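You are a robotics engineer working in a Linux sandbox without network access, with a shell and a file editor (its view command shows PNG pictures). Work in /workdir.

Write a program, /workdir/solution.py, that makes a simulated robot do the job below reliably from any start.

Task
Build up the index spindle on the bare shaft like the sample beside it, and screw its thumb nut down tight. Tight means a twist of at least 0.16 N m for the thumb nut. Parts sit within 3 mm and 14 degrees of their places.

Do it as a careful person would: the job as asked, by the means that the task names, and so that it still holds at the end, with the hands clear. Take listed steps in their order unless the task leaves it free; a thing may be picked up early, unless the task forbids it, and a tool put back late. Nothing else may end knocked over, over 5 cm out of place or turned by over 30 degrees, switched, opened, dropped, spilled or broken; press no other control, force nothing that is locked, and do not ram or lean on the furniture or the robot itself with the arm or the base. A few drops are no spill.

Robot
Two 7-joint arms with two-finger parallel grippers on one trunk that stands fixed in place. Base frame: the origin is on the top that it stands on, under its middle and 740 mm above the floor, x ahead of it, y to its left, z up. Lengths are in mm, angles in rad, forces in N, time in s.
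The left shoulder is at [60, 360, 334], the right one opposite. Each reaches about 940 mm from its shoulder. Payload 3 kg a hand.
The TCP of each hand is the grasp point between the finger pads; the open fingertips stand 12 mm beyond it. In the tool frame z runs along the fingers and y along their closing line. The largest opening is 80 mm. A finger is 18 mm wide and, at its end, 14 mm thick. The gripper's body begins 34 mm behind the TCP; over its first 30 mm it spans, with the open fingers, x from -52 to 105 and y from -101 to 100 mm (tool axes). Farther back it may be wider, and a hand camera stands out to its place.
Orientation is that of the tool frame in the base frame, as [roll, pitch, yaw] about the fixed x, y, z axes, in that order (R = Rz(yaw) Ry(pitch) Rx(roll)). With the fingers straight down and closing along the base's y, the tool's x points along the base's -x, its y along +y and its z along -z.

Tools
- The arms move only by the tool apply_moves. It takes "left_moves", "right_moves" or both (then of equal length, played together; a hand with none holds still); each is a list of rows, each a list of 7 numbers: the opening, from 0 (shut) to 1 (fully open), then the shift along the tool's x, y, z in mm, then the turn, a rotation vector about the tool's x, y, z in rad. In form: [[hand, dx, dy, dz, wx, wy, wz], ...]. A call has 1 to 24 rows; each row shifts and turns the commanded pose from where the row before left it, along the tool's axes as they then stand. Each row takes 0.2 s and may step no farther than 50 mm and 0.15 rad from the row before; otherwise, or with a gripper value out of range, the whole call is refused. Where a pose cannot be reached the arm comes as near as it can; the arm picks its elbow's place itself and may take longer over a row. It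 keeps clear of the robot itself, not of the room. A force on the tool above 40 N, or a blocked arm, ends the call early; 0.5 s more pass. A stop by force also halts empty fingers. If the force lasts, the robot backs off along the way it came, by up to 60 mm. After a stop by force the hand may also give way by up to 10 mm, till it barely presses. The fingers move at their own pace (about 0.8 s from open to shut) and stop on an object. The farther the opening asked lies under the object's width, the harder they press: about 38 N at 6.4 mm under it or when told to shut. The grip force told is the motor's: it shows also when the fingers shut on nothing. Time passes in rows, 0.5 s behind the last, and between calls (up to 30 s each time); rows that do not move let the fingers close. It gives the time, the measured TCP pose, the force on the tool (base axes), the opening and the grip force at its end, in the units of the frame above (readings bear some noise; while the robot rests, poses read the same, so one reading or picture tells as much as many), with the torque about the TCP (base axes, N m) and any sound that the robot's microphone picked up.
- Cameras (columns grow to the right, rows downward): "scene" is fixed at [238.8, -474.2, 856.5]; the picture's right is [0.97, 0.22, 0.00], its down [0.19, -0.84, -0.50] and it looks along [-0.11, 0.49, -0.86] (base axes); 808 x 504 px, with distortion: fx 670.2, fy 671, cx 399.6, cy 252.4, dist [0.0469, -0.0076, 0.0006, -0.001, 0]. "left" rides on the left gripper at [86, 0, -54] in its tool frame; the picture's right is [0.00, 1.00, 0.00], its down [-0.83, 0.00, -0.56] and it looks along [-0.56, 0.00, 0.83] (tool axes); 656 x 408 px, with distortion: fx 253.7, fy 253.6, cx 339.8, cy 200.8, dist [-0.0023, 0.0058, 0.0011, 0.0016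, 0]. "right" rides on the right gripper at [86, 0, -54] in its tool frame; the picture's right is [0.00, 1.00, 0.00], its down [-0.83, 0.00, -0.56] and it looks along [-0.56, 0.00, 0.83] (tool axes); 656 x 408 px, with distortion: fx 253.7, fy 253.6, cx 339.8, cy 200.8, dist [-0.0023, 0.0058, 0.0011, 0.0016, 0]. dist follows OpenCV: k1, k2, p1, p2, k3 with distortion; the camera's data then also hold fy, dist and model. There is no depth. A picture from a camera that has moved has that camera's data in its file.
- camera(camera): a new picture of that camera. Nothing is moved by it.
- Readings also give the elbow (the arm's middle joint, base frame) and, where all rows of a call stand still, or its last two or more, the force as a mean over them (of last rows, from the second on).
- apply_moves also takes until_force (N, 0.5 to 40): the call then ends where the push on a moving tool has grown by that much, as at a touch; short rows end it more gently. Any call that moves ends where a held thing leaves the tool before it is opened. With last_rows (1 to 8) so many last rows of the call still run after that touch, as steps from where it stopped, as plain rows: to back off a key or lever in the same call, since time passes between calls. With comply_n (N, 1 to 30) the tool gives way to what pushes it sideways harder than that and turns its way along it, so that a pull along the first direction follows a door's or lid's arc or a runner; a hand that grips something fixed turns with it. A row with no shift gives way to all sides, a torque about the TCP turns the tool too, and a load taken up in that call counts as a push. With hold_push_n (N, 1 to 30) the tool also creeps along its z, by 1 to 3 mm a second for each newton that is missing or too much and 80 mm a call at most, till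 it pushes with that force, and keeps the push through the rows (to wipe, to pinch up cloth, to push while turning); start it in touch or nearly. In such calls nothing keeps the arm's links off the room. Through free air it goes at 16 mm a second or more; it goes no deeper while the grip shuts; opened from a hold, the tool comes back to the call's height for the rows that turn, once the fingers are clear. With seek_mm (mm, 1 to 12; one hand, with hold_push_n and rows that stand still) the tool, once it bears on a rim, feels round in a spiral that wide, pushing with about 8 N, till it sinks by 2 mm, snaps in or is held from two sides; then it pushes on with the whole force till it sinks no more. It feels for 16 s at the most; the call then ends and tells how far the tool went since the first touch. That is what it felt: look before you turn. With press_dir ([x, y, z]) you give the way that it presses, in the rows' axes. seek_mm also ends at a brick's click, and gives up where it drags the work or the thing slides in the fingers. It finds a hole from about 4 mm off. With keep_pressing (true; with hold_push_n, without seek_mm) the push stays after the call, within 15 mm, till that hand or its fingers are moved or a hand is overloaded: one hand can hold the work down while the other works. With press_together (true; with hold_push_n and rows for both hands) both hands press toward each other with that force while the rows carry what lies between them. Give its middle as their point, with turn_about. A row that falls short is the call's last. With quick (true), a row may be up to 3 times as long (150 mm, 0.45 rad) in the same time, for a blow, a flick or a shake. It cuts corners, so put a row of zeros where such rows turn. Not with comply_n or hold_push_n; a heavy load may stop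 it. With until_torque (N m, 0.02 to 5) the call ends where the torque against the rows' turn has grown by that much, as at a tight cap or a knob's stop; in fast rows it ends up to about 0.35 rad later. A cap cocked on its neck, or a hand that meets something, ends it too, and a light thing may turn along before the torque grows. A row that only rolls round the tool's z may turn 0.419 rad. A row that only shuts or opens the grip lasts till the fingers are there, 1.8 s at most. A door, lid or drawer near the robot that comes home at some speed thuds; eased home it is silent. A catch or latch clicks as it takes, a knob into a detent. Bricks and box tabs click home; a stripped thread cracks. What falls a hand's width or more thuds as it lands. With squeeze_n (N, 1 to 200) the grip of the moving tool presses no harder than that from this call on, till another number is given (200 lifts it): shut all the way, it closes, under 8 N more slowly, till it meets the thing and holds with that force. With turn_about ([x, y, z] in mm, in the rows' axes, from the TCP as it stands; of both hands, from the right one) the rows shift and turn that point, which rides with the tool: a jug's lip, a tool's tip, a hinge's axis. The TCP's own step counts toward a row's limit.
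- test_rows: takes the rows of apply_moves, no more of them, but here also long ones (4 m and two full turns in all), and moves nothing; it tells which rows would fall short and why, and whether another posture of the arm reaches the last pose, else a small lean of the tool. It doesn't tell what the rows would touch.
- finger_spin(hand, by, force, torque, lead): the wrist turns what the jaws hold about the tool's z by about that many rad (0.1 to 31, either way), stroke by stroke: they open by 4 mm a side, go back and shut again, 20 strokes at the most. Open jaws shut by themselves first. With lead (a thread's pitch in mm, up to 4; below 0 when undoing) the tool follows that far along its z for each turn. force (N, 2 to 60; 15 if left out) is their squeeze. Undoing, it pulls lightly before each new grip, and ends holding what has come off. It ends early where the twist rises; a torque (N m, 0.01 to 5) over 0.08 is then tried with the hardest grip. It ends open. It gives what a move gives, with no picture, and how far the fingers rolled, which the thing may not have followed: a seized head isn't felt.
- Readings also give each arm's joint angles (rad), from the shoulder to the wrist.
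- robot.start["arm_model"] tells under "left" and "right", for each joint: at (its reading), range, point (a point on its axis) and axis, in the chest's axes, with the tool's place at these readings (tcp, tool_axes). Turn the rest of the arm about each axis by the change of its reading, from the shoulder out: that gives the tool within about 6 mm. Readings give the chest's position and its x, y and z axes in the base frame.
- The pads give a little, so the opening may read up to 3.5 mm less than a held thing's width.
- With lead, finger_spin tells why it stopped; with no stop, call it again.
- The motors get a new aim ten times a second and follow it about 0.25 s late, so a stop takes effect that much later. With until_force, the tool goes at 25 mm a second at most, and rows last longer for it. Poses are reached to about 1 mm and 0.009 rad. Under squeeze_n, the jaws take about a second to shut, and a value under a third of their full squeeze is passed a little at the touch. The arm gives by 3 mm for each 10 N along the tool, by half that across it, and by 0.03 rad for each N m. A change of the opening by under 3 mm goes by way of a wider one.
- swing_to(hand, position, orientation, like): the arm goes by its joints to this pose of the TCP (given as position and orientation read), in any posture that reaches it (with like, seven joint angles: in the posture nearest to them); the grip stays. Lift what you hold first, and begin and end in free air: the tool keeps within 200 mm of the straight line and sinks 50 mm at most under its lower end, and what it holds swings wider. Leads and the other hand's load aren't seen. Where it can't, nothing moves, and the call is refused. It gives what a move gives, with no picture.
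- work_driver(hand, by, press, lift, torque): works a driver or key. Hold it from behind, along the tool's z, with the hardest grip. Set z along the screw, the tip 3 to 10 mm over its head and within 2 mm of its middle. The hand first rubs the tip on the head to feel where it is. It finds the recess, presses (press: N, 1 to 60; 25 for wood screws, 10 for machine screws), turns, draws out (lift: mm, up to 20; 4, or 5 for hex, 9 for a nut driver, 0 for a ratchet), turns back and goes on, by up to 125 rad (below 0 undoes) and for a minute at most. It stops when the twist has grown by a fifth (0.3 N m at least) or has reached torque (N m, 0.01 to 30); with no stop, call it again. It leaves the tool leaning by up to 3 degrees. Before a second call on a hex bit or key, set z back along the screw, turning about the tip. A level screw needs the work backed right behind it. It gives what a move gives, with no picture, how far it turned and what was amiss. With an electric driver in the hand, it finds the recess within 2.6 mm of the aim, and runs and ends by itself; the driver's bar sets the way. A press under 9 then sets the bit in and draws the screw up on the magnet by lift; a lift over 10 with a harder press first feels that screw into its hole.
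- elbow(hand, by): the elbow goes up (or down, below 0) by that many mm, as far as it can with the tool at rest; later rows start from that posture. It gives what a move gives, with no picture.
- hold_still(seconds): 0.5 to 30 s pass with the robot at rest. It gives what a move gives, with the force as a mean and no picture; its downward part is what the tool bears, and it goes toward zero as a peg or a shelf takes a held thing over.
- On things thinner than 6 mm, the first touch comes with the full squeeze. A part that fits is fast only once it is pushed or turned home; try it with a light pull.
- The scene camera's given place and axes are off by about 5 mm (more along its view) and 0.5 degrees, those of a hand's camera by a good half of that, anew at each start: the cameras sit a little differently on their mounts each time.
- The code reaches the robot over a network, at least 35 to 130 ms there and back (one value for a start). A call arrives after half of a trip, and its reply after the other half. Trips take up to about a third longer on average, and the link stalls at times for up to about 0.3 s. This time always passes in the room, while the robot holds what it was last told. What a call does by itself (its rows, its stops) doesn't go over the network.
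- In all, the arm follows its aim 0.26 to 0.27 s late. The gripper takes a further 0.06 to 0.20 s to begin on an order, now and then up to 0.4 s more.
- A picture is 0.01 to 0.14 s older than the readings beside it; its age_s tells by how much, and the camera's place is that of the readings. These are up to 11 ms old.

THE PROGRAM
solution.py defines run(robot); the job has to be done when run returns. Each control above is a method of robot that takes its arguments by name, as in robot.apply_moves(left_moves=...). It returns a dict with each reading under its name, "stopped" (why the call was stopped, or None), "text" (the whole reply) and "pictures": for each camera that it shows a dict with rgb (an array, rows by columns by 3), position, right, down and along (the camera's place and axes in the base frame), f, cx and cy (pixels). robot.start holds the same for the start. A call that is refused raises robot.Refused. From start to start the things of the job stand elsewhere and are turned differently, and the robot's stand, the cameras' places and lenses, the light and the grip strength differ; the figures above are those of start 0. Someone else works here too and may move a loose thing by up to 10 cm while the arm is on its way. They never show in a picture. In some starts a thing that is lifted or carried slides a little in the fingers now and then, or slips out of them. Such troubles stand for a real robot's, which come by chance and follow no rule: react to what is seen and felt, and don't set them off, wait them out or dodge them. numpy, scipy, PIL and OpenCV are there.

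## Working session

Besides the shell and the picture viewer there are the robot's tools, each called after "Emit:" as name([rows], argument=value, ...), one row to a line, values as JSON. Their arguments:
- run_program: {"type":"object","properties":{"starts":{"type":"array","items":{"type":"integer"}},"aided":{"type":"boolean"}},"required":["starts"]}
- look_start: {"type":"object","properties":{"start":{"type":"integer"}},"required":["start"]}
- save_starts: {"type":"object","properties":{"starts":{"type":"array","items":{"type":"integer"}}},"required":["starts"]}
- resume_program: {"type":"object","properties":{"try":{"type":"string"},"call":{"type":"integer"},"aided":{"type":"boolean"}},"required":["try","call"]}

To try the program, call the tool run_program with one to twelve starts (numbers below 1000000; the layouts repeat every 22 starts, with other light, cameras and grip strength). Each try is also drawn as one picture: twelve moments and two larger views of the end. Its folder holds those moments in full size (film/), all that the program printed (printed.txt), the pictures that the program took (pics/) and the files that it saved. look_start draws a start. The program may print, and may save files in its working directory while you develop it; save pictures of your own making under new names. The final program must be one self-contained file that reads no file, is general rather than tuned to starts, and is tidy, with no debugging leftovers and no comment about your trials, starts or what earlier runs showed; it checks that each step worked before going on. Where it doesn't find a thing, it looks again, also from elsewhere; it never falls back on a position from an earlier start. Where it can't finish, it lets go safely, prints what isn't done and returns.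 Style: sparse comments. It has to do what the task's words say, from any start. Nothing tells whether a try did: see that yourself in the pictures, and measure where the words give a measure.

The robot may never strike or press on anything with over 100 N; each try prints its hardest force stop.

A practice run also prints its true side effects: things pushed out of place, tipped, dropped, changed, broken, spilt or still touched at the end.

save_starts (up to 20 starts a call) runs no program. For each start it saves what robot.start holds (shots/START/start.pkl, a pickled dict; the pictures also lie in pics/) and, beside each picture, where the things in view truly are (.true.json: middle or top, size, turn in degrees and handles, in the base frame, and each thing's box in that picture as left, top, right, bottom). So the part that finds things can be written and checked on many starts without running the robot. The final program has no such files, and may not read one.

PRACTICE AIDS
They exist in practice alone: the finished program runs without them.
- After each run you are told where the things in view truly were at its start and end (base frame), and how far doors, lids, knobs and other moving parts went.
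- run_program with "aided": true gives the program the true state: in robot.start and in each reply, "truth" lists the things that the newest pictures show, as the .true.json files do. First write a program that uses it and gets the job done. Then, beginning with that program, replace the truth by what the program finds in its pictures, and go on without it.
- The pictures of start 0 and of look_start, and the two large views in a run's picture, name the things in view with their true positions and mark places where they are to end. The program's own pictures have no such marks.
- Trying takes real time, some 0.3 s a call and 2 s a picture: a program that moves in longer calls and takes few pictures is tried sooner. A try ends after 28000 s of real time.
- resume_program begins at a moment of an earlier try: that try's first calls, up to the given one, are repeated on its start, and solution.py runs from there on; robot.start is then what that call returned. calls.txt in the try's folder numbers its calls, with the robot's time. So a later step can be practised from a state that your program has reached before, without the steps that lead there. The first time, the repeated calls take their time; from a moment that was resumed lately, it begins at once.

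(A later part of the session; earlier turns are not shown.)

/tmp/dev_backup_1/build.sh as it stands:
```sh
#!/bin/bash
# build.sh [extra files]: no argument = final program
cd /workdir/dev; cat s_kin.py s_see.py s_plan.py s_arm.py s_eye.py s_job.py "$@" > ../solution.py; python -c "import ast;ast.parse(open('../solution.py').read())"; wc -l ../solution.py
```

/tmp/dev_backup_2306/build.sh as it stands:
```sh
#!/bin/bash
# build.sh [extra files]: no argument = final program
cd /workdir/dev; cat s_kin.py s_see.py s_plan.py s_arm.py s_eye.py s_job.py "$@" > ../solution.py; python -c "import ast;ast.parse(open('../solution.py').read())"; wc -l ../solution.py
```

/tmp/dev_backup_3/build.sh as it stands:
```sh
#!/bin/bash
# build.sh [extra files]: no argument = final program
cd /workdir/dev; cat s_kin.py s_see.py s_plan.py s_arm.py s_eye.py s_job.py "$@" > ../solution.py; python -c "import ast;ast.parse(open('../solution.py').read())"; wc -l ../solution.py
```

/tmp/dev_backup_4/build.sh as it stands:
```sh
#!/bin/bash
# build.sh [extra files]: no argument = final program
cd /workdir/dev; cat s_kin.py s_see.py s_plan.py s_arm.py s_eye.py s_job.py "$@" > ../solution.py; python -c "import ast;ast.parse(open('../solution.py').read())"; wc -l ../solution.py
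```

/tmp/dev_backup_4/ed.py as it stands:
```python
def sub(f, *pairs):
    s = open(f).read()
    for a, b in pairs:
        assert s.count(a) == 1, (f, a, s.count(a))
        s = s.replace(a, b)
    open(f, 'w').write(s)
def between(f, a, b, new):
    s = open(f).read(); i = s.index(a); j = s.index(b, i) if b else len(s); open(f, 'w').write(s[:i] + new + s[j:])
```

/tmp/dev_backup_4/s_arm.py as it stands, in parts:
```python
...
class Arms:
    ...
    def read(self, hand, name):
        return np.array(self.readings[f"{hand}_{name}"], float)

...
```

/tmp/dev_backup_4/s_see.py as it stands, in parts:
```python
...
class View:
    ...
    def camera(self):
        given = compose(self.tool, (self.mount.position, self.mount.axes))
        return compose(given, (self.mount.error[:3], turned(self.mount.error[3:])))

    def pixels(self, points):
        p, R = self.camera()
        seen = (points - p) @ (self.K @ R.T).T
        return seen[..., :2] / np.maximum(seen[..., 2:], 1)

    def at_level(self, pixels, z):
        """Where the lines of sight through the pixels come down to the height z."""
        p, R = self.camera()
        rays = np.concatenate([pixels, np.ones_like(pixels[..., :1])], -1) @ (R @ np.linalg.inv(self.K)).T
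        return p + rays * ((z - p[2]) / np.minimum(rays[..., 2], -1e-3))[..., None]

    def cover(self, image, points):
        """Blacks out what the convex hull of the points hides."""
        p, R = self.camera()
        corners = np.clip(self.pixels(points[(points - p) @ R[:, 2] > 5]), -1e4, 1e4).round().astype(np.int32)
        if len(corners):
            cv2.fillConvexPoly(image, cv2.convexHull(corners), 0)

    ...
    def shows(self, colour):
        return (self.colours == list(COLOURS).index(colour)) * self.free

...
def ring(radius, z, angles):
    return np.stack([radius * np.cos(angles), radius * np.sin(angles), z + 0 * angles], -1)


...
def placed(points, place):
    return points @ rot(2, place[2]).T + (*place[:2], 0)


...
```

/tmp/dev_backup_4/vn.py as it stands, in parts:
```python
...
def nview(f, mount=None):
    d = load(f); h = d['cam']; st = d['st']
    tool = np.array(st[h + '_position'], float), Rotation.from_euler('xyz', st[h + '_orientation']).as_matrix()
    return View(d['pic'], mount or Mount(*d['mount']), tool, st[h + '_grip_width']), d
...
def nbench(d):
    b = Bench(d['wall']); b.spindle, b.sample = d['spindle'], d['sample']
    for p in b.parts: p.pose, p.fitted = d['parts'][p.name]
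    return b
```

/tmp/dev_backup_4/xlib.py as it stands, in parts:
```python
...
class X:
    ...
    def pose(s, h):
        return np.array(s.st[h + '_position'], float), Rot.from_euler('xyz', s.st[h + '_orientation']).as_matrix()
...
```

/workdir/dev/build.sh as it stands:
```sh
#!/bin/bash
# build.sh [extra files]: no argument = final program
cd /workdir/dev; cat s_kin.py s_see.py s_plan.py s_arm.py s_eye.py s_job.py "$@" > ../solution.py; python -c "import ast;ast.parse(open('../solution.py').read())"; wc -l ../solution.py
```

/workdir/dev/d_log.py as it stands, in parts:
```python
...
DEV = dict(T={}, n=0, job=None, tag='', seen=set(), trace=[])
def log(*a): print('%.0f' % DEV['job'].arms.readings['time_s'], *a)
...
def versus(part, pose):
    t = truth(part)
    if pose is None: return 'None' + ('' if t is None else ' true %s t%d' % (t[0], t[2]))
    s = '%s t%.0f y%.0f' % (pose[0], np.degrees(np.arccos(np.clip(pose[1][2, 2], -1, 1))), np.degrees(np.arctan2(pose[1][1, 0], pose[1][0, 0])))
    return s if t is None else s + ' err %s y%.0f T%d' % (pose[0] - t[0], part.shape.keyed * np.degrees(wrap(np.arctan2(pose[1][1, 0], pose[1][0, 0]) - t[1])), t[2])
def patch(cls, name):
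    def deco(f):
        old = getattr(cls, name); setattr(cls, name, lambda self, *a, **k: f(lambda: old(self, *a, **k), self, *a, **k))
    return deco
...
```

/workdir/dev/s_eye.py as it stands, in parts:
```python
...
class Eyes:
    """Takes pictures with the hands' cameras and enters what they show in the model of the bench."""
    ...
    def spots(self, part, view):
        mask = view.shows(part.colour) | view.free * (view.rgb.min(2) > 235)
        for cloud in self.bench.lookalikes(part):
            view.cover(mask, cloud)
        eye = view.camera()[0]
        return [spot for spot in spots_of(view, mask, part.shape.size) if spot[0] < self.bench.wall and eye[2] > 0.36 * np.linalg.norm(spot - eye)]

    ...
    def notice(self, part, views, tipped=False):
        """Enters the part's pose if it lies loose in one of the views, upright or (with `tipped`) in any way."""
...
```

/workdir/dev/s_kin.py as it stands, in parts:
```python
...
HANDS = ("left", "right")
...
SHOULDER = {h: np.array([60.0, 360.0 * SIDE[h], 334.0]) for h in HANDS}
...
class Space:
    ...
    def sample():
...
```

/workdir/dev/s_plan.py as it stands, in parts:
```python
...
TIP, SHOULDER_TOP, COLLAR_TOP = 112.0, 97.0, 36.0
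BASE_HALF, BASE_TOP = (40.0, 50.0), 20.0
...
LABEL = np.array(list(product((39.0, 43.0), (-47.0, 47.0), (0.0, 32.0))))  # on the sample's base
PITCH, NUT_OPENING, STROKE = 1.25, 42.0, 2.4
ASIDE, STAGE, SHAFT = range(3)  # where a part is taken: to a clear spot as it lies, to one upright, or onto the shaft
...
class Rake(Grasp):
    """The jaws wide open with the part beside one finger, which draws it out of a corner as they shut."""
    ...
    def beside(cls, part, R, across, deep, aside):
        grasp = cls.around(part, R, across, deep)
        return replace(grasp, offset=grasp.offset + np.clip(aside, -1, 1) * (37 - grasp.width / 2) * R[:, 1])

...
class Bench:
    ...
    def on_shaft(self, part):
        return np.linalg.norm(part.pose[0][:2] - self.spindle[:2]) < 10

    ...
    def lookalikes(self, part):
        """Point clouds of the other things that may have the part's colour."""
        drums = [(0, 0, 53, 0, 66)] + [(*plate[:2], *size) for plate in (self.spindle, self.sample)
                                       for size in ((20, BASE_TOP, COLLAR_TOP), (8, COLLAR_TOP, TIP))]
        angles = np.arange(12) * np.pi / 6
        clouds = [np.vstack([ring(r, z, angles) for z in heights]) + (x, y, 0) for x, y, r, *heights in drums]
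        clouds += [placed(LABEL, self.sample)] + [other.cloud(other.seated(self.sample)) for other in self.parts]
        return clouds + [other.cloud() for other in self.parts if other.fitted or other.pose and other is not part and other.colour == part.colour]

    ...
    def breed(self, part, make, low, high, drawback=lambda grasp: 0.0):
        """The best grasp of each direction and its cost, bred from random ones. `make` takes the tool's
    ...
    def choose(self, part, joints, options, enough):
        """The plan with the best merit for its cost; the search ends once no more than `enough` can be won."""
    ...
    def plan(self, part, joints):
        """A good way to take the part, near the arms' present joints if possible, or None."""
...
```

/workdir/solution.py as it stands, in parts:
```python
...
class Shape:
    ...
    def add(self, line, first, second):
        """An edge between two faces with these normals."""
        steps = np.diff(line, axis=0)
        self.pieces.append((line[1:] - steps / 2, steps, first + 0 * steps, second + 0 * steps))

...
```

View /tmp/x.png

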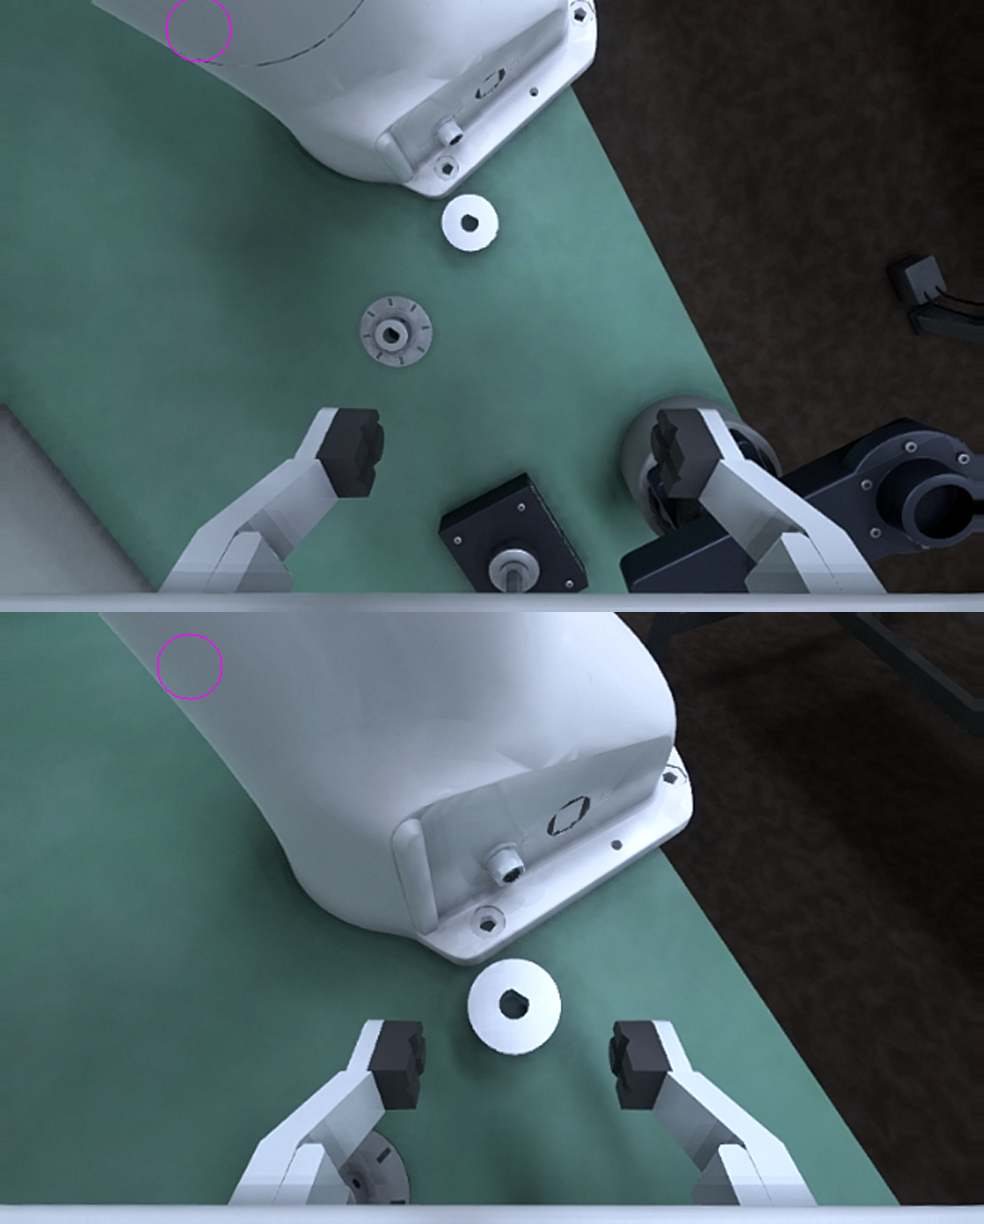

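```bash
cd /workdir/dev; cat > t_x.py <<'E'
from vn import *
np.set_printoptions(suppress=True, precision=1)
ims = []
for f, pts in (('../runs/040_start0/p010_pulley_find.pkl', [(440, 196), (597, 35)]), ('../runs/040_start0/p014_pulley_approach.pkl', [(465, 964 - 612), (692, 815 - 612), (290, 860 - 612)]), ('../runs/040_start0/p013_pulley_find.pkl', []), ('../runs/040_start0/p011_pulley_approach.pkl', [])):
    v, d = nview(f); im = np.clip(v.rgb * 1.2, 0, 255).astype(np.uint8).copy()
    if pts: print(v.at_level(np.array(pts, float) / 1.5, 5))
    im = cv2.resize(im, None, fx=1.2, fy=1.2, interpolation=cv2.INTER_CUBIC)
    x, y, z = SHOULDER['right']; a = np.arange(12) * np.pi / 6
    clouds = [np.vstack([ring(r, h, a) for r, h in ((70, 0), (70, 60), (60, 334))]) + (x, y, 0), np.array(list(product((-152, -10), (-92, 92), (0, 14)))) + (x, y, 0), np.array(list(product((-145, -10), (-72, 72), (0, 75)))) + (x, y, 0)]
    for c in clouds:
        p, R = v.camera(); px = (v.pixels(c[(c - p) @ R[:, 2] > 5]) * 1.2).clip(-1e4, 1e4).round().astype(np.int32)
        if len(px): cv2.polylines(im, [cv2.convexHull(px)], True, (255, 0, 255))
    ims.append(im)
cv2.imwrite('/tmp/x.png', np.vstack([np.hstack(ims[:2]), np.hstack(ims[2:])])[..., ::-1])
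E
python t_x.py
```

```text
[[  62.8 -266.5    5. ]
 [ -83.5 -303.6    5. ]]
[[  65.6 -266.7    5. ]
 [ -78.4 -294.9    5. ]
 [ 128.9 -354.5    5. ]]
```

View /tmp/x.png

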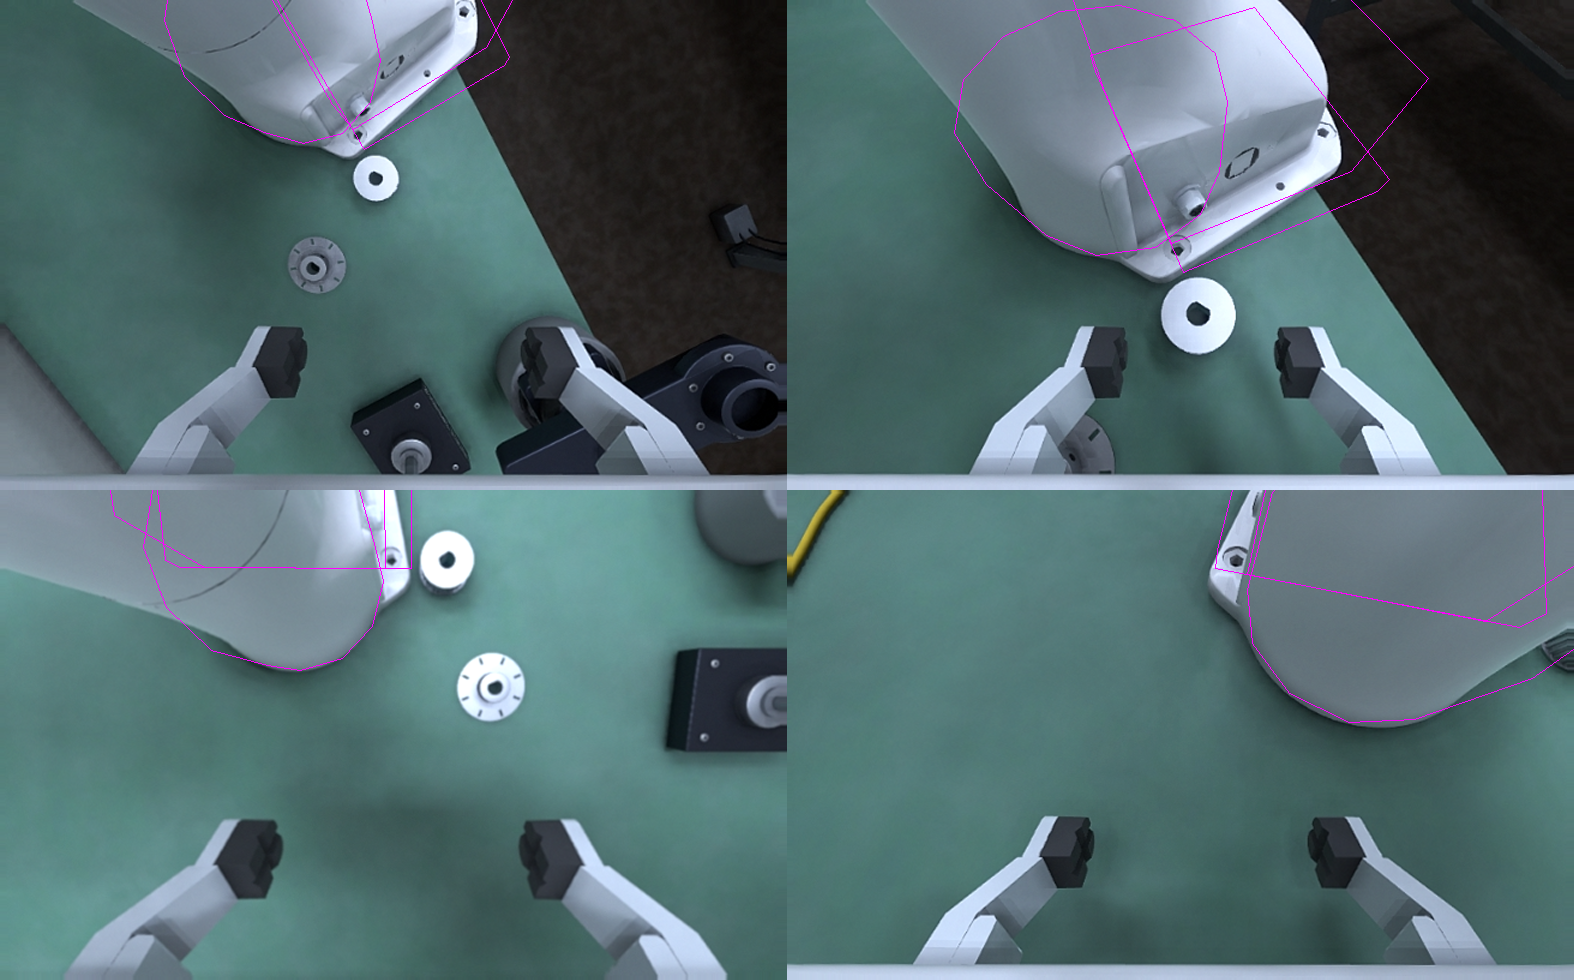

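```bash
cd /workdir/dev; cp -r /workdir/dev /tmp/dev_backup_5; cat > t_sp2.py <<'E'
from vn import *
fs = sorted(glob.glob('../runs/03[679]_*/p*.pkl') + glob.glob('../runs/040_*/p*.pkl'))
fs = [f for f in fs if any(k in f for k in ('_find', 'pulley_approach', 'disc_approach', 'p00[2-4]')) or f[-17:-12] in ('p002', 'p003', 'p004')]
hit = miss = false = 0; missed = []
for f in fs:
    v, d = nview(f)
    if d['spindle'] is None: continue
    b = nbench(d); e = Eyes(None, b)
    for name in ('pulley', 'disc'):
        p = next(q for q in b.parts if q.name == name)
        if p.fitted: continue
        sp = e.spots(p, v); t = d['T'].get(name)
        near = [s for s in sp if t and np.linalg.norm(s[:2] - t['centre'][:2]) < 18]
        false += len(sp) - len(near)
        if name in d['seen'] and t['centre'][2] < 30:
            c = v.pixels(np.array(t['centre'], float))
            if sample(v.free, c[None, None])[0, 0] and v.camera()[0][2] > 0.4 * np.linalg.norm(v.camera()[0] - t['centre']):
                hit += bool(near); miss += not near
                if not near: missed.append((f[8:], name, t['centre'][:2]))
print(len(fs), 'hit', hit, 'miss', miss, 'false', false); print(*missed[:25], sep='\n')
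E
export OMP_NUM_THREADS=1; python t_sp2.py
python - <<'E'
from ed import *
sub('s_plan.py', ("""        drums = [(0, 0, 53, 0, 66)] + [(*plate[:2], *size) for plate in (self.spindle, self.sample)
                                       for size in ((20, BASE_TOP, COLLAR_TOP), (8, COLLAR_TOP, TIP))]
""", """        drums = [(0, 0, 53, 0, 66)] + [(x, y, 68, *np.arange(0, z, 30)) for x, y, z in SHOULDER.values()]
        drums += [(*plate[:2], *size) for plate in (self.spindle, self.sample) for size in ((20, BASE_TOP, COLLAR_TOP), (8, COLLAR_TOP, TIP))]
"""), ("""        clouds += [placed(LABEL, self.sample)] + [other""", """        clouds += [ARM_FOOT + (x, y, 0) for x, y, _ in SHOULDER.values()]
        clouds += [placed(LABEL, self.sample)] + [other"""),
("PITCH, NUT_OPENING, STROKE =", "ARM_FOOT = np.array([(x, side * y, z) for side in (-1, 1) for x, y, z in ((8, 95, 0), (8, 95, 14), (-148, 68, 0), (-148, 60, 75), (0, 60, 140))])\nPITCH, NUT_OPENING, STROKE ="))
E
python t_sp2.py
```

```text
287 hit 233 miss 10 false 338
('036_start80/p010_pulley_approach.pkl', 'pulley', [36.0, 140.0])
('036_start81/p018_disc_approach.pkl', 'disc', [130.0, -286.0])
('036_start82/p014_pulley_approach.pkl', 'pulley', [81.0, -204.0])
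('036_start85/p011_pulley_approach.pkl', 'disc', [112.0, -46.0])
('036_start86/p018_pulley_approach.pkl', 'pulley', [140.0, -223.0])
('037_start80/p010_pulley_approach.pkl', 'pulley', [36.0, 140.0])
('037_start80/p015_pulley_find.pkl', 'pulley', [144.0, 276.0])
('037_start90/p014_pulley_approach.pkl', 'disc', [269.0, 90.0])
('039_start102/p010_pulley_approach.pkl', 'pulley', [36.0, 140.0])
('040_start0/p010_pulley_find.pkl', 'pulley', [53.0, -239.0])
287 hit 235 miss 8 false 101
('036_start80/p010_pulley_approach.pkl', 'pulley', [36.0, 140.0])
('036_start82/p014_pulley_approach.pkl', 'pulley', [81.0, -204.0])
('036_start85/p011_pulley_approach.pkl', 'disc', [112.0, -46.0])
('036_start86/p018_pulley_approach.pkl', 'pulley', [140.0, -223.0])
('037_start80/p010_pulley_approach.pkl', 'pulley', [36.0, 140.0])
('037_start82/p018_pulley_approach.pkl', 'pulley', [92.0, -227.0])
('037_start90/p014_pulley_approach.pkl', 'disc', [269.0, 90.0])
('039_start102/p010_pulley_approach.pkl', 'pulley', [36.0, 140.0])
```

```bash
cd /workdir/dev; cat > t_x.py <<'E'
from vn import *
ims = []
for f, name in (('036_start80/p010_pulley_approach.pkl', 'pulley'), ('036_start82/p014_pulley_approach.pkl', 'pulley'), ('036_start86/p018_pulley_approach.pkl', 'pulley'), ('037_start82/p018_pulley_approach.pkl', 'pulley'), ('036_start85/p011_pulley_approach.pkl', 'disc'), ('037_start90/p014_pulley_approach.pkl', 'disc')):
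    v, d = nview('../runs/' + f); b = nbench(d); p = next(q for q in b.parts if q.name == name); e = Eyes(None, b)
    mask = v.shows(p.colour) | v.free * (v.rgb.min(2) > 235)
    for cloud in b.lookalikes(p): v.cover(mask, cloud)
    im = np.clip(v.rgb * 1.1, 0, 255).astype(np.uint8).copy()
    cv2.drawContours(im, cv2.findContours(mask.astype(np.uint8), cv2.RETR_LIST, cv2.CHAIN_APPROX_NONE)[0], -1, (255, 0, 0), 1)
    for s in e.spots(p, v): cv2.circle(im, tuple(v.pixels(s).round().astype(int).tolist()), 5, (255, 255, 0), -1)
    cv2.circle(im, tuple(v.pixels(np.array(d['T'][name]['centre'], float)).round().astype(int).tolist()), 4, (255, 0, 255), -1)
    ims.append(im); print(f, d['T'][name]['tilt'], e.notice(p, [v], True), p.pose and p.pose[0])
cv2.imwrite('/tmp/x.png', np.vstack([np.hstack(ims[k:k + 2]) for k in (0, 2, 4)])[..., ::-1])
E
python t_x.py
```

```text
036_start80/p010_pulley_approach.pkl 0 True [ 35.99 140.47   0.  ]
036_start82/p014_pulley_approach.pkl 0 True [  80.48 -204.05    0.  ]
036_start86/p018_pulley_approach.pkl 90 False [ 132.28 -224.76   18.94]
037_start82/p018_pulley_approach.pkl 0 True [  92.27 -226.88    0.  ]
036_start85/p011_pulley_approach.pkl 0 False [111.67 -44.98   0.  ]
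037_start90/p014_pulley_approach.pkl 0 True [268.66  91.41  -0.  ]
```

View /tmp/x.png

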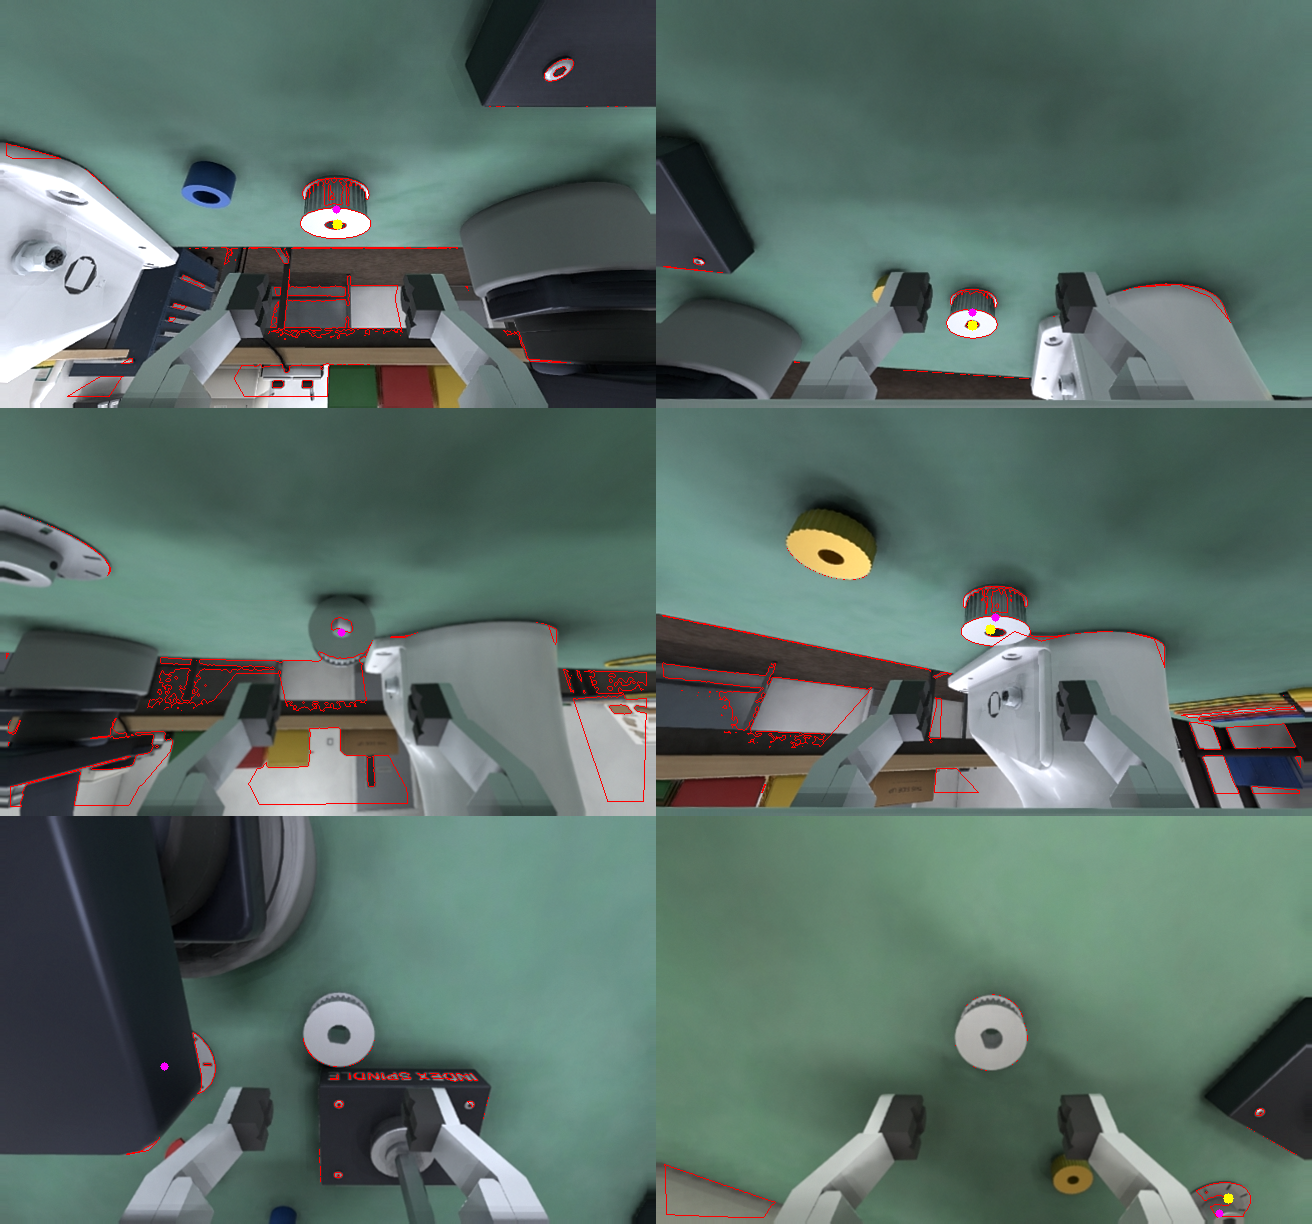

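```bash
cd /workdir/dev; cat > e18.py <<'E'


# dev: rake every part once before fitting it
@patch(Bench, 'plan')
def _(go, self, part, joints):
    if not self.on_shaft(part) and not DEV.setdefault('raked', {}).get(part.name):
        bred = self.breed(part, lambda R, a, d, s: Rake.beside(part, R, a, d, np.sign(s)), [-13, 0, -1.5], [13, 16, 1.5])
        p = self.choose(part, joints, [(cost, hand, grasp, ASIDE) for cost, grasp in bred for hand in HANDS], 6)
        log(' forced rake', part.name, part.pose[0], p and (p.hand, round(p.merit), round(p.grasp.pitch, 2), -p.grasp.offset @ p.grasp.axes))
        DEV['n_rake'] = DEV.get('n_rake', 0) + 1
        if p and DEV['n_rake'] < 9: return p
    return go()
@patch(Job, 'take')
def _(go, self, part, plan):
    r = go()
    if isinstance(plan.grasp, Rake): DEV['raked'][part.name] = 1; log(' raked', bool(r), self.arms.read(plan.hand, 'grip_width'), self.arms.read(plan.hand, 'ft_force'))
    return r
@patch(Job, 'set_down')
def _(go, self, part, plan, held, down):
    go()
    if isinstance(plan.grasp, Rake): log(' after rake', versus(part, part.pose))
E
./build.sh d_log.py e18.py
```

```text
1890 ../solution.py
```

Emit:
run_program(starts=[21,5,6], aided=true)

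```text
start 21: the program ran to its end; ended at 1045 s after 541 calls; force stops 0; side effects: none; picture: runs/041_start21/film.png
truly, at the start (base frame, mm): toothed pulley middle [292.0, 65.0, 10.0], turned 138.0 degrees; slotted disc middle [191.0, -25.0, 7.0], turned 131.0 degrees; shaft spacer middle [56.0, 228.0, 7.0], turned 83.0 degrees; sensor flag middle [295.0, 198.0, 7.0], turned 112.0 degrees; thumb nut middle [114.0, -182.0, 7.0], turned -63.0 degrees; spindle base middle [155.0, 100.0, 56.0], turned -90.0 degrees
truly, at the end (base frame, mm): toothed pulley middle [155.0, 100.0, 46.0], turned -91.0 degrees; slotted disc middle [155.0, 100.0, 63.0], turned -91.0 degrees; shaft spacer middle [155.0, 100.0, 77.0], turned 37.0 degrees; sensor flag middle [163.0, 100.0, 90.0], turned -89.0 degrees; thumb nut middle [155.0, 100.0, 105.0], turned -105.0 degrees; spindle base middle [155.0, 100.0, 56.0], turned -91.0 degrees
47 survey [154.9  99.8] 180.0 [254.8 359.7] 446.0 pdsft missing []
47  forced rake pulley [292.   64.6  -0. ] ('left', 20, np.float64(-0.06), array([  1.4, -17.8,   6.9]))
127  raked True 35.8 [1.1 0.2 0.1]
139  after rake [303.   -1.5   0. ] t0 y84 err [-0.   0.5  0. ] y1 T0
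198  slid [0.1 0.  3.1] [153.1 100.1 124.3] t0 y-180 err [ 0.1  0.1 -0.7] y0 T0
213  forced rake disc [191.7 -24.7   0. ] ('left', 20, np.float64(-0.0), array([  4.3, -25. ,   9.1]))
271  raked True 23.0 [-0.3  0.   0.8]
290  after rake [283.    0.7  -0. ] t0 y-88 err [-0.  -0.3 -0. ] y0 T0
357  SLIPPED at [154.6 103.2 144.4] 0.1
363  FIND disc 1 views [228.6 128.2  13.8] t180 y75 err [-0.4 -0.8  6.8] y180 T180
439  set down disc [279.3 -20.8   0. ] t0 y-174 err [0.3 0.2 0. ] y0 T0
518  thread disc True tries 2
522  forced rake spacer [ 56.5 227.5   0. ] ('right', 6, np.float64(-0.51), array([ 6.7, 25.9, 11. ]))
560  raked True 20.8 [0.1 0.3 0. ]
578  after rake [241.1 -39.4   0. ] t0 y-58 err [-0.9 -0.4  0. ] y-0 T0
618  thread spacer True tries 2
623  forced rake flag [302.8 199.3  -0. ] ('right', 20, np.float64(0.0), array([-4.4, 25. ,  9.1]))
655  raked True 22.9 [-0.3  0.2 -0.8]
670  after rake [279.4   3.1   0. ] t0 y-142 err [-0.2 -0.1  0. ] y1 T0
712  thread flag True tries 2
717  forced rake thumb nut [ 114.  -183.4   -0. ] ('left', 20, np.float64(0.01), array([ -6. , -23.1,   9.1]))
768  raked True 26.7 [ 0.1 -0.2  0.9]
781  after rake [278.4  -5.8   0. ] t0 y34 err [0.4 0.2 0. ] y-0 T0
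862  start nut True tries 1 seeks 1
1016  spin right True 16 strokes 0.01
1036  twists True [0.12, 0.16, 0.21, 0.25, 0.3] grip 22.9
1040 TIGHT [155.2  99.8  96.8] t0 y179 err [ 0.2 -0.2 -1.2] y0 T0
The spindle is built and its thumb nut is tight.

start 5: the program ran to its end; ended at 935 s after 475 calls; force stops 0; side effects: none; picture: runs/041_start5/film.png
truly, at the start (base frame, mm): toothed pulley middle [310.0, -59.0, 10.0], turned 65.0 degrees; slotted disc middle [112.0, -129.0, 7.0], turned -115.0 degrees; shaft spacer middle [162.0, 255.0, 7.0], turned 71.0 degrees; sensor flag middle [-2.0, 180.0, 7.0], turned 135.0 degrees; thumb nut middle [30.0, -165.0, 7.0], turned -174.0 degrees; spindle base middle [155.0, 0.0, 56.0], turned -90.0 degrees
truly, at the end (base frame, mm): toothed pulley middle [154.0, 0.0, 46.0], turned -92.0 degrees; slotted disc middle [154.0, 0.0, 63.0], turned -90.0 degrees; shaft spacer middle [154.0, 0.0, 77.0], turned -162.0 degrees; sensor flag middle [162.0, 0.0, 90.0], turned -89.0 degrees; thumb nut middle [154.0, 0.0, 105.0], turned -117.0 degrees; spindle base middle [154.0, 0.0, 56.0], turned -91.0 degrees
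50 survey [154.8  -0.1] 180.0 [254.8 259.7] 446.0 pdsft missing []
50  forced rake pulley [309.9 -59.2   0. ] ('left', 20, np.float64(0.04), array([  5.5, -17.8,   7.1]))
142  raked True 35.6 [ 1.5 -0.5  0.3]
156  after rake [281.5  -4.1  -0. ] t0 y-147 err [ 0.5 -0.1 -0. ] y1 T0
199  forced rake disc [ 112.1 -129.5    0. ] ('left', 19, np.float64(-0.0), array([ 2.1, 25. ,  9.1]))
218  moved disc [ 112.1 -129.5    0. ] [  79.2 -215.     0. ] t0 y169 err [0.2 0.  0. ] y-0 T0
218  forced rake disc [  79.2 -215.     0. ] ('left', 12, np.float64(-0.33), array([  6.9, -25. ,   9.7]))
252  raked True 22.4 [1.3 0.3 0.4]
271  after rake [317.5 -38.9   0. ] t0 y-22 err [0.5 0.1 0. ] y135 T0
359  forced rake spacer [162.2 255.    0. ] ('right', 14, np.float64(-0.13), array([  2.4, -25.9,   9.9]))
409  raked True 20.5 [0.4 0.7 0.6]
428  after rake [280.8  -0.3   0. ] t0 y-116 err [ 0.8 -0.3  0. ] y-0 T0
470  forced rake flag [  4.1 184.9  -0. ] ('right', 8, np.float64(0.12), array([-3.5, 25. ,  9.9]))
518  raked True 22.7 [-0.1 -0.4  0.5]
538  after rake [281.4   3.2   0. ] t0 y8 err [-0.5  0.1  0. ] y-0 T0
581  forced rake thumb nut [  30.4 -164.9    0. ] ('left', 11, np.float64(0.14), array([ -6.4, -23.1,   9.5]))
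656  raked True 26.6 [1.1 0.5 0.9]
676  after rake [282.6 -79.9   0. ] t0 y98 err [-0.4  0.1  0. ] y-0 T0
894  spin left True 16 strokes -0.05
924  twists True [0.03, 0.02, 0.01, 0.03, 0.04, 0.1, 0.14, 0.15, 0.22, 0.15, 0.15, 0.21, 0.26] grip 34.6
929 TIGHT [154.2  -0.1  97.1] t0 y-180 err [ 0.2 -0.1 -0.9] y0 T0
The spindle is built and its thumb nut is tight.

start 6: the program ran to its end; ended at 1035 s after 516 calls; force stops 0; side effects: none; picture: runs/041_start6/film.png
truly, at the start (base frame, mm): toothed pulley middle [128.0, -78.0, 10.0], turned 15.0 degrees; slotted disc middle [261.0, 2.0, 7.0], turned -18.0 degrees; shaft spacer middle [15.0, 212.0, 7.0], turned -134.0 degrees; sensor flag middle [78.0, 214.0, 7.0], turned -102.0 degrees; thumb nut middle [54.0, -192.0, 7.0], turned 73.0 degrees; spindle base middle [155.0, 100.0, 56.0], turned -90.0 degrees
truly, at the end (base frame, mm): toothed pulley middle [155.0, 100.0, 46.0], turned -88.0 degrees; slotted disc middle [155.0, 100.0, 63.0], turned -91.0 degrees; shaft spacer middle [155.0, 100.0, 77.0], turned 179.0 degrees; sensor flag middle [163.0, 100.0, 90.0], turned -91.0 degrees; thumb nut middle [155.0, 100.0, 105.0], turned -163.0 degrees; spindle base middle [155.0, 100.0, 56.0], turned -90.0 degrees
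48 survey [154.8 100. ] 179.9 [254.9 360. ] 448.0 pdsft missing []
48  forced rake pulley [127.2 -77.7   0. ] ('left', 20, np.float64(0.48), array([-4.6, 17.8,  8.3]))
134  raked True 36.2 [-0.9  0.4  0.1]
154  after rake [322.9  81.1   0. ] t0 y163 err [-0.1  0.1  0. ] y2 T0
228  forced rake disc [260.8   2.5   0. ] ('left', 20, np.float64(0.0), array([  1.7, -25. ,   9.2]))
282  raked True 22.8 [ 0.1 -0.2  0.7]
295  after rake [282.1   0.8  -0. ] t0 y126 err [ 0.1 -0.2 -0. ] y0 T0
366  thread disc True tries 2
371  forced rake spacer [ 15.6 212.5  -0. ] ('right', 7, np.float64(-0.54), array([ 7.8, 25.9, 10.3]))
415  RULED OUT spacer approach 1525 None
415  forced rake spacer [ 16.3 211.3   0. ] ('left', 8, np.float64(0.77), array([-8.1, 25.9, 11.8]))
498  raked True 20.2 [ 0.   0.9 -0.2]
517  after rake [321.6  42.2   0. ] t0 y105 err [-0.4  0.2  0. ] y0 T0
596  forced rake flag [ 69.4 215.    0. ] ('right', 11, np.float64(-0.21), array([ 4.6, 25. , 10. ]))
628  raked True 22.7 [0.4 0.7 0.2]
646  after rake [321.4  41.    0. ] t0 y123 err [-1.2 -0.7  0. ] y0 T0
682  forced rake thumb nut [  54.4 -191.2    0. ] ('left', 18, np.float64(-0.01), array([  3.3, -23.1,   9.1]))
739  raked True 26.7 [0.4 0.7 0.2]
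758  after rake [320.5 -37.4   0. ] t0 y-125 err [-0.5 -0.4  0. ] y-0 T0
1007  spin right True 16 strokes 0.0
1026  twists True [0.19, 0.14, 0.25, 0.24] grip 37.1
1031 TIGHT [155.2 100.3  96.8] t0 y179 err [ 0.2  0.3 -1.2] y0 T0
The spindle is built and its thumb nut is tight.
```

```bash
cd /workdir/dev
./build.sh; python -m pyflakes ../solution.py 2>&1 | head; python - <<'E'
import ast, re, collections
src = open('/workdir/solution.py').read(); tree = ast.parse(src)
names = collections.Counter(re.findall(r'[A-Za-z_]\w*', src))
defs = set()
for n in ast.walk(tree):
    if isinstance(n, (ast.FunctionDef, ast.ClassDef)): defs.add(n.name)
    if isinstance(n, ast.Name) and isinstance(n.ctx, ast.Store): defs.add(n.id)
    if isinstance(n, ast.Attribute) and isinstance(n.ctx, ast.Store): defs.add(n.attr)
    if isinstance(n, ast.alias): defs.add(n.asname or n.name)
print('used once:', [d for d in defs if names[d] < 2])
for f in ast.walk(tree):
    if isinstance(f, ast.FunctionDef):
        loads = {n.id for n in ast.walk(f) if isinstance(n, ast.Name) and isinstance(n.ctx, ast.Load)}
        stores = {n.id for n in ast.walk(f) if isinstance(n, ast.Name) and isinstance(n.ctx, ast.Store)} | {a.arg for a in f.args.args}
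        un = stores - loads - {'_', 'self', 'cls'}
        if un: print(f.name, un)
L = [len(l) for l in src.split('\n')]
print([(k, sum(x > k for x in L)) for k in (120, 125, 130, 135, 140, 150)])
for i, l in enumerate(src.split('\n')):
    if len(l) > 130: print(i + 1, len(l), l.strip()[:60])
E
grep -n "#" ../solution.py | cut -c1-170
```

```text
1707 ../solution.py
python3.13: No module named pyflakes
used once: ['at_level', 'run']
pull_tight {'nut'}
[(120, 53), (125, 32), (130, 18), (135, 8), (140, 6), (150, 0)]
158 131 (x, y, 102, 151, (0, 0), 0, 33), (x, y, 76, 140), (x, y, 66,
419 133 self.add(ring(np.linspace(solids[0][0], r, 6), z, np.full(6,
513 133 scores[(np.linalg.norm(at - at[k], axis=1) < 3) & ((R * R[k]
569 134 votes = np.array([sum(np.roll(seen, -corner.round().astype(i
672 135 merit[alive] = np.minimum.reduce([merit[alive], space.arm_ro
683 145 ARM_FOOT = np.array([(x, side * y, z) for side in (-1, 1) fo
791 133 return cls.around(part, np.stack([v / np.linalg.norm(v) for 
942 143 solids += [post for x, y, yaw in (self.spindle, self.sample)
949 142 drums += [(*plate[:2], *size) for plate in (self.spindle, se
954 147 return clouds + [other.cloud() for other in self.parts if ot
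987 137 return [[(spot + z * UP, tool_axes(yaw + turn, pitch)) for z
1063 133 order, directions = np.argsort(costs), np.round([(yaw_of(gra
1286 145 views += self.look_from(hand, [pose for distance in (240, 30
1299 133 views += self.look_from(hand, *([((*self.bench.spindle[:2], 
1318 137 return sum(fit_of(part, views, pose, 1) + 50 * sum(colour_sh
1348 147 return [spot for spot in spots_of(view, mask, part.shape.siz
1360 133 return part.shape.refine([view], (at + (eye - at) * (level -
1539 131 if arms.move(hand, hover) and arms.move(hand, (0.5 * (at[0] 
13:# ---------------------------------------------------------------- arm model
130:# ---------------------------------------------------------------- clearance and paths
220:        # Near its own shoulder the arm swerves in a way that can't be foreseen, so room counts for less there.
252:            lean, bend = rng.uniform([-1.05, 2.4], [-0.75, 2.7])  # folded back, so that it can pass the wall
295:# ---------------------------------------------------------------- pictures
388:# ---------------------------------------------------------------- shapes
535:# ---------------------------------------------------------------- finding things
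676:# ---------------------------------------------------------------- the things
682:LABEL = np.array(list(product((39.0, 43.0), (-47.0, 47.0), (0.0, 32.0))))  # on the sample's base
685:ASIDE, STAGE, SHAFT = range(3)  # where a part is taken: to a clear spot as it lies, to one upright, or onto the shaft
693:    tips: float  # how far the fingertips stay above the underside
696:    pose: tuple = None  # at the middle of the underside; None while it isn't known where the part is
699:    failed: tuple = ()  # the places, hands and tool axes with which it couldn't be taken
700:    dead_ends: int = 0  # how often no way to take it was found
769:    offset: np.ndarray  # of the TCP from the part's centre
771:    slant: float = 1.0  # the way in: 0 from straight above, 1 along the fingers
892:    joints: np.ndarray  # at carrying height over the part
903:        self.spindle = self.sample = None  # x, y and the way that the shaft's flat faces
1128:# ---------------------------------------------------------------- moving
1143:        self.hand = "right"  # the one at work
1234:# ---------------------------------------------------------------- looking
1402:        clear, sunk = (CLEAR, 2) if part.colour == "grey" else (0.3, 4)  # the shaft's collar is grey too
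1451:# ---------------------------------------------------------------- the job
1594:        # The flat leaves the thread less room on its side of the bore.
1672:            # Follows the nut down, and takes back the elbow, which wanders toward the post as the hand rolls.
```

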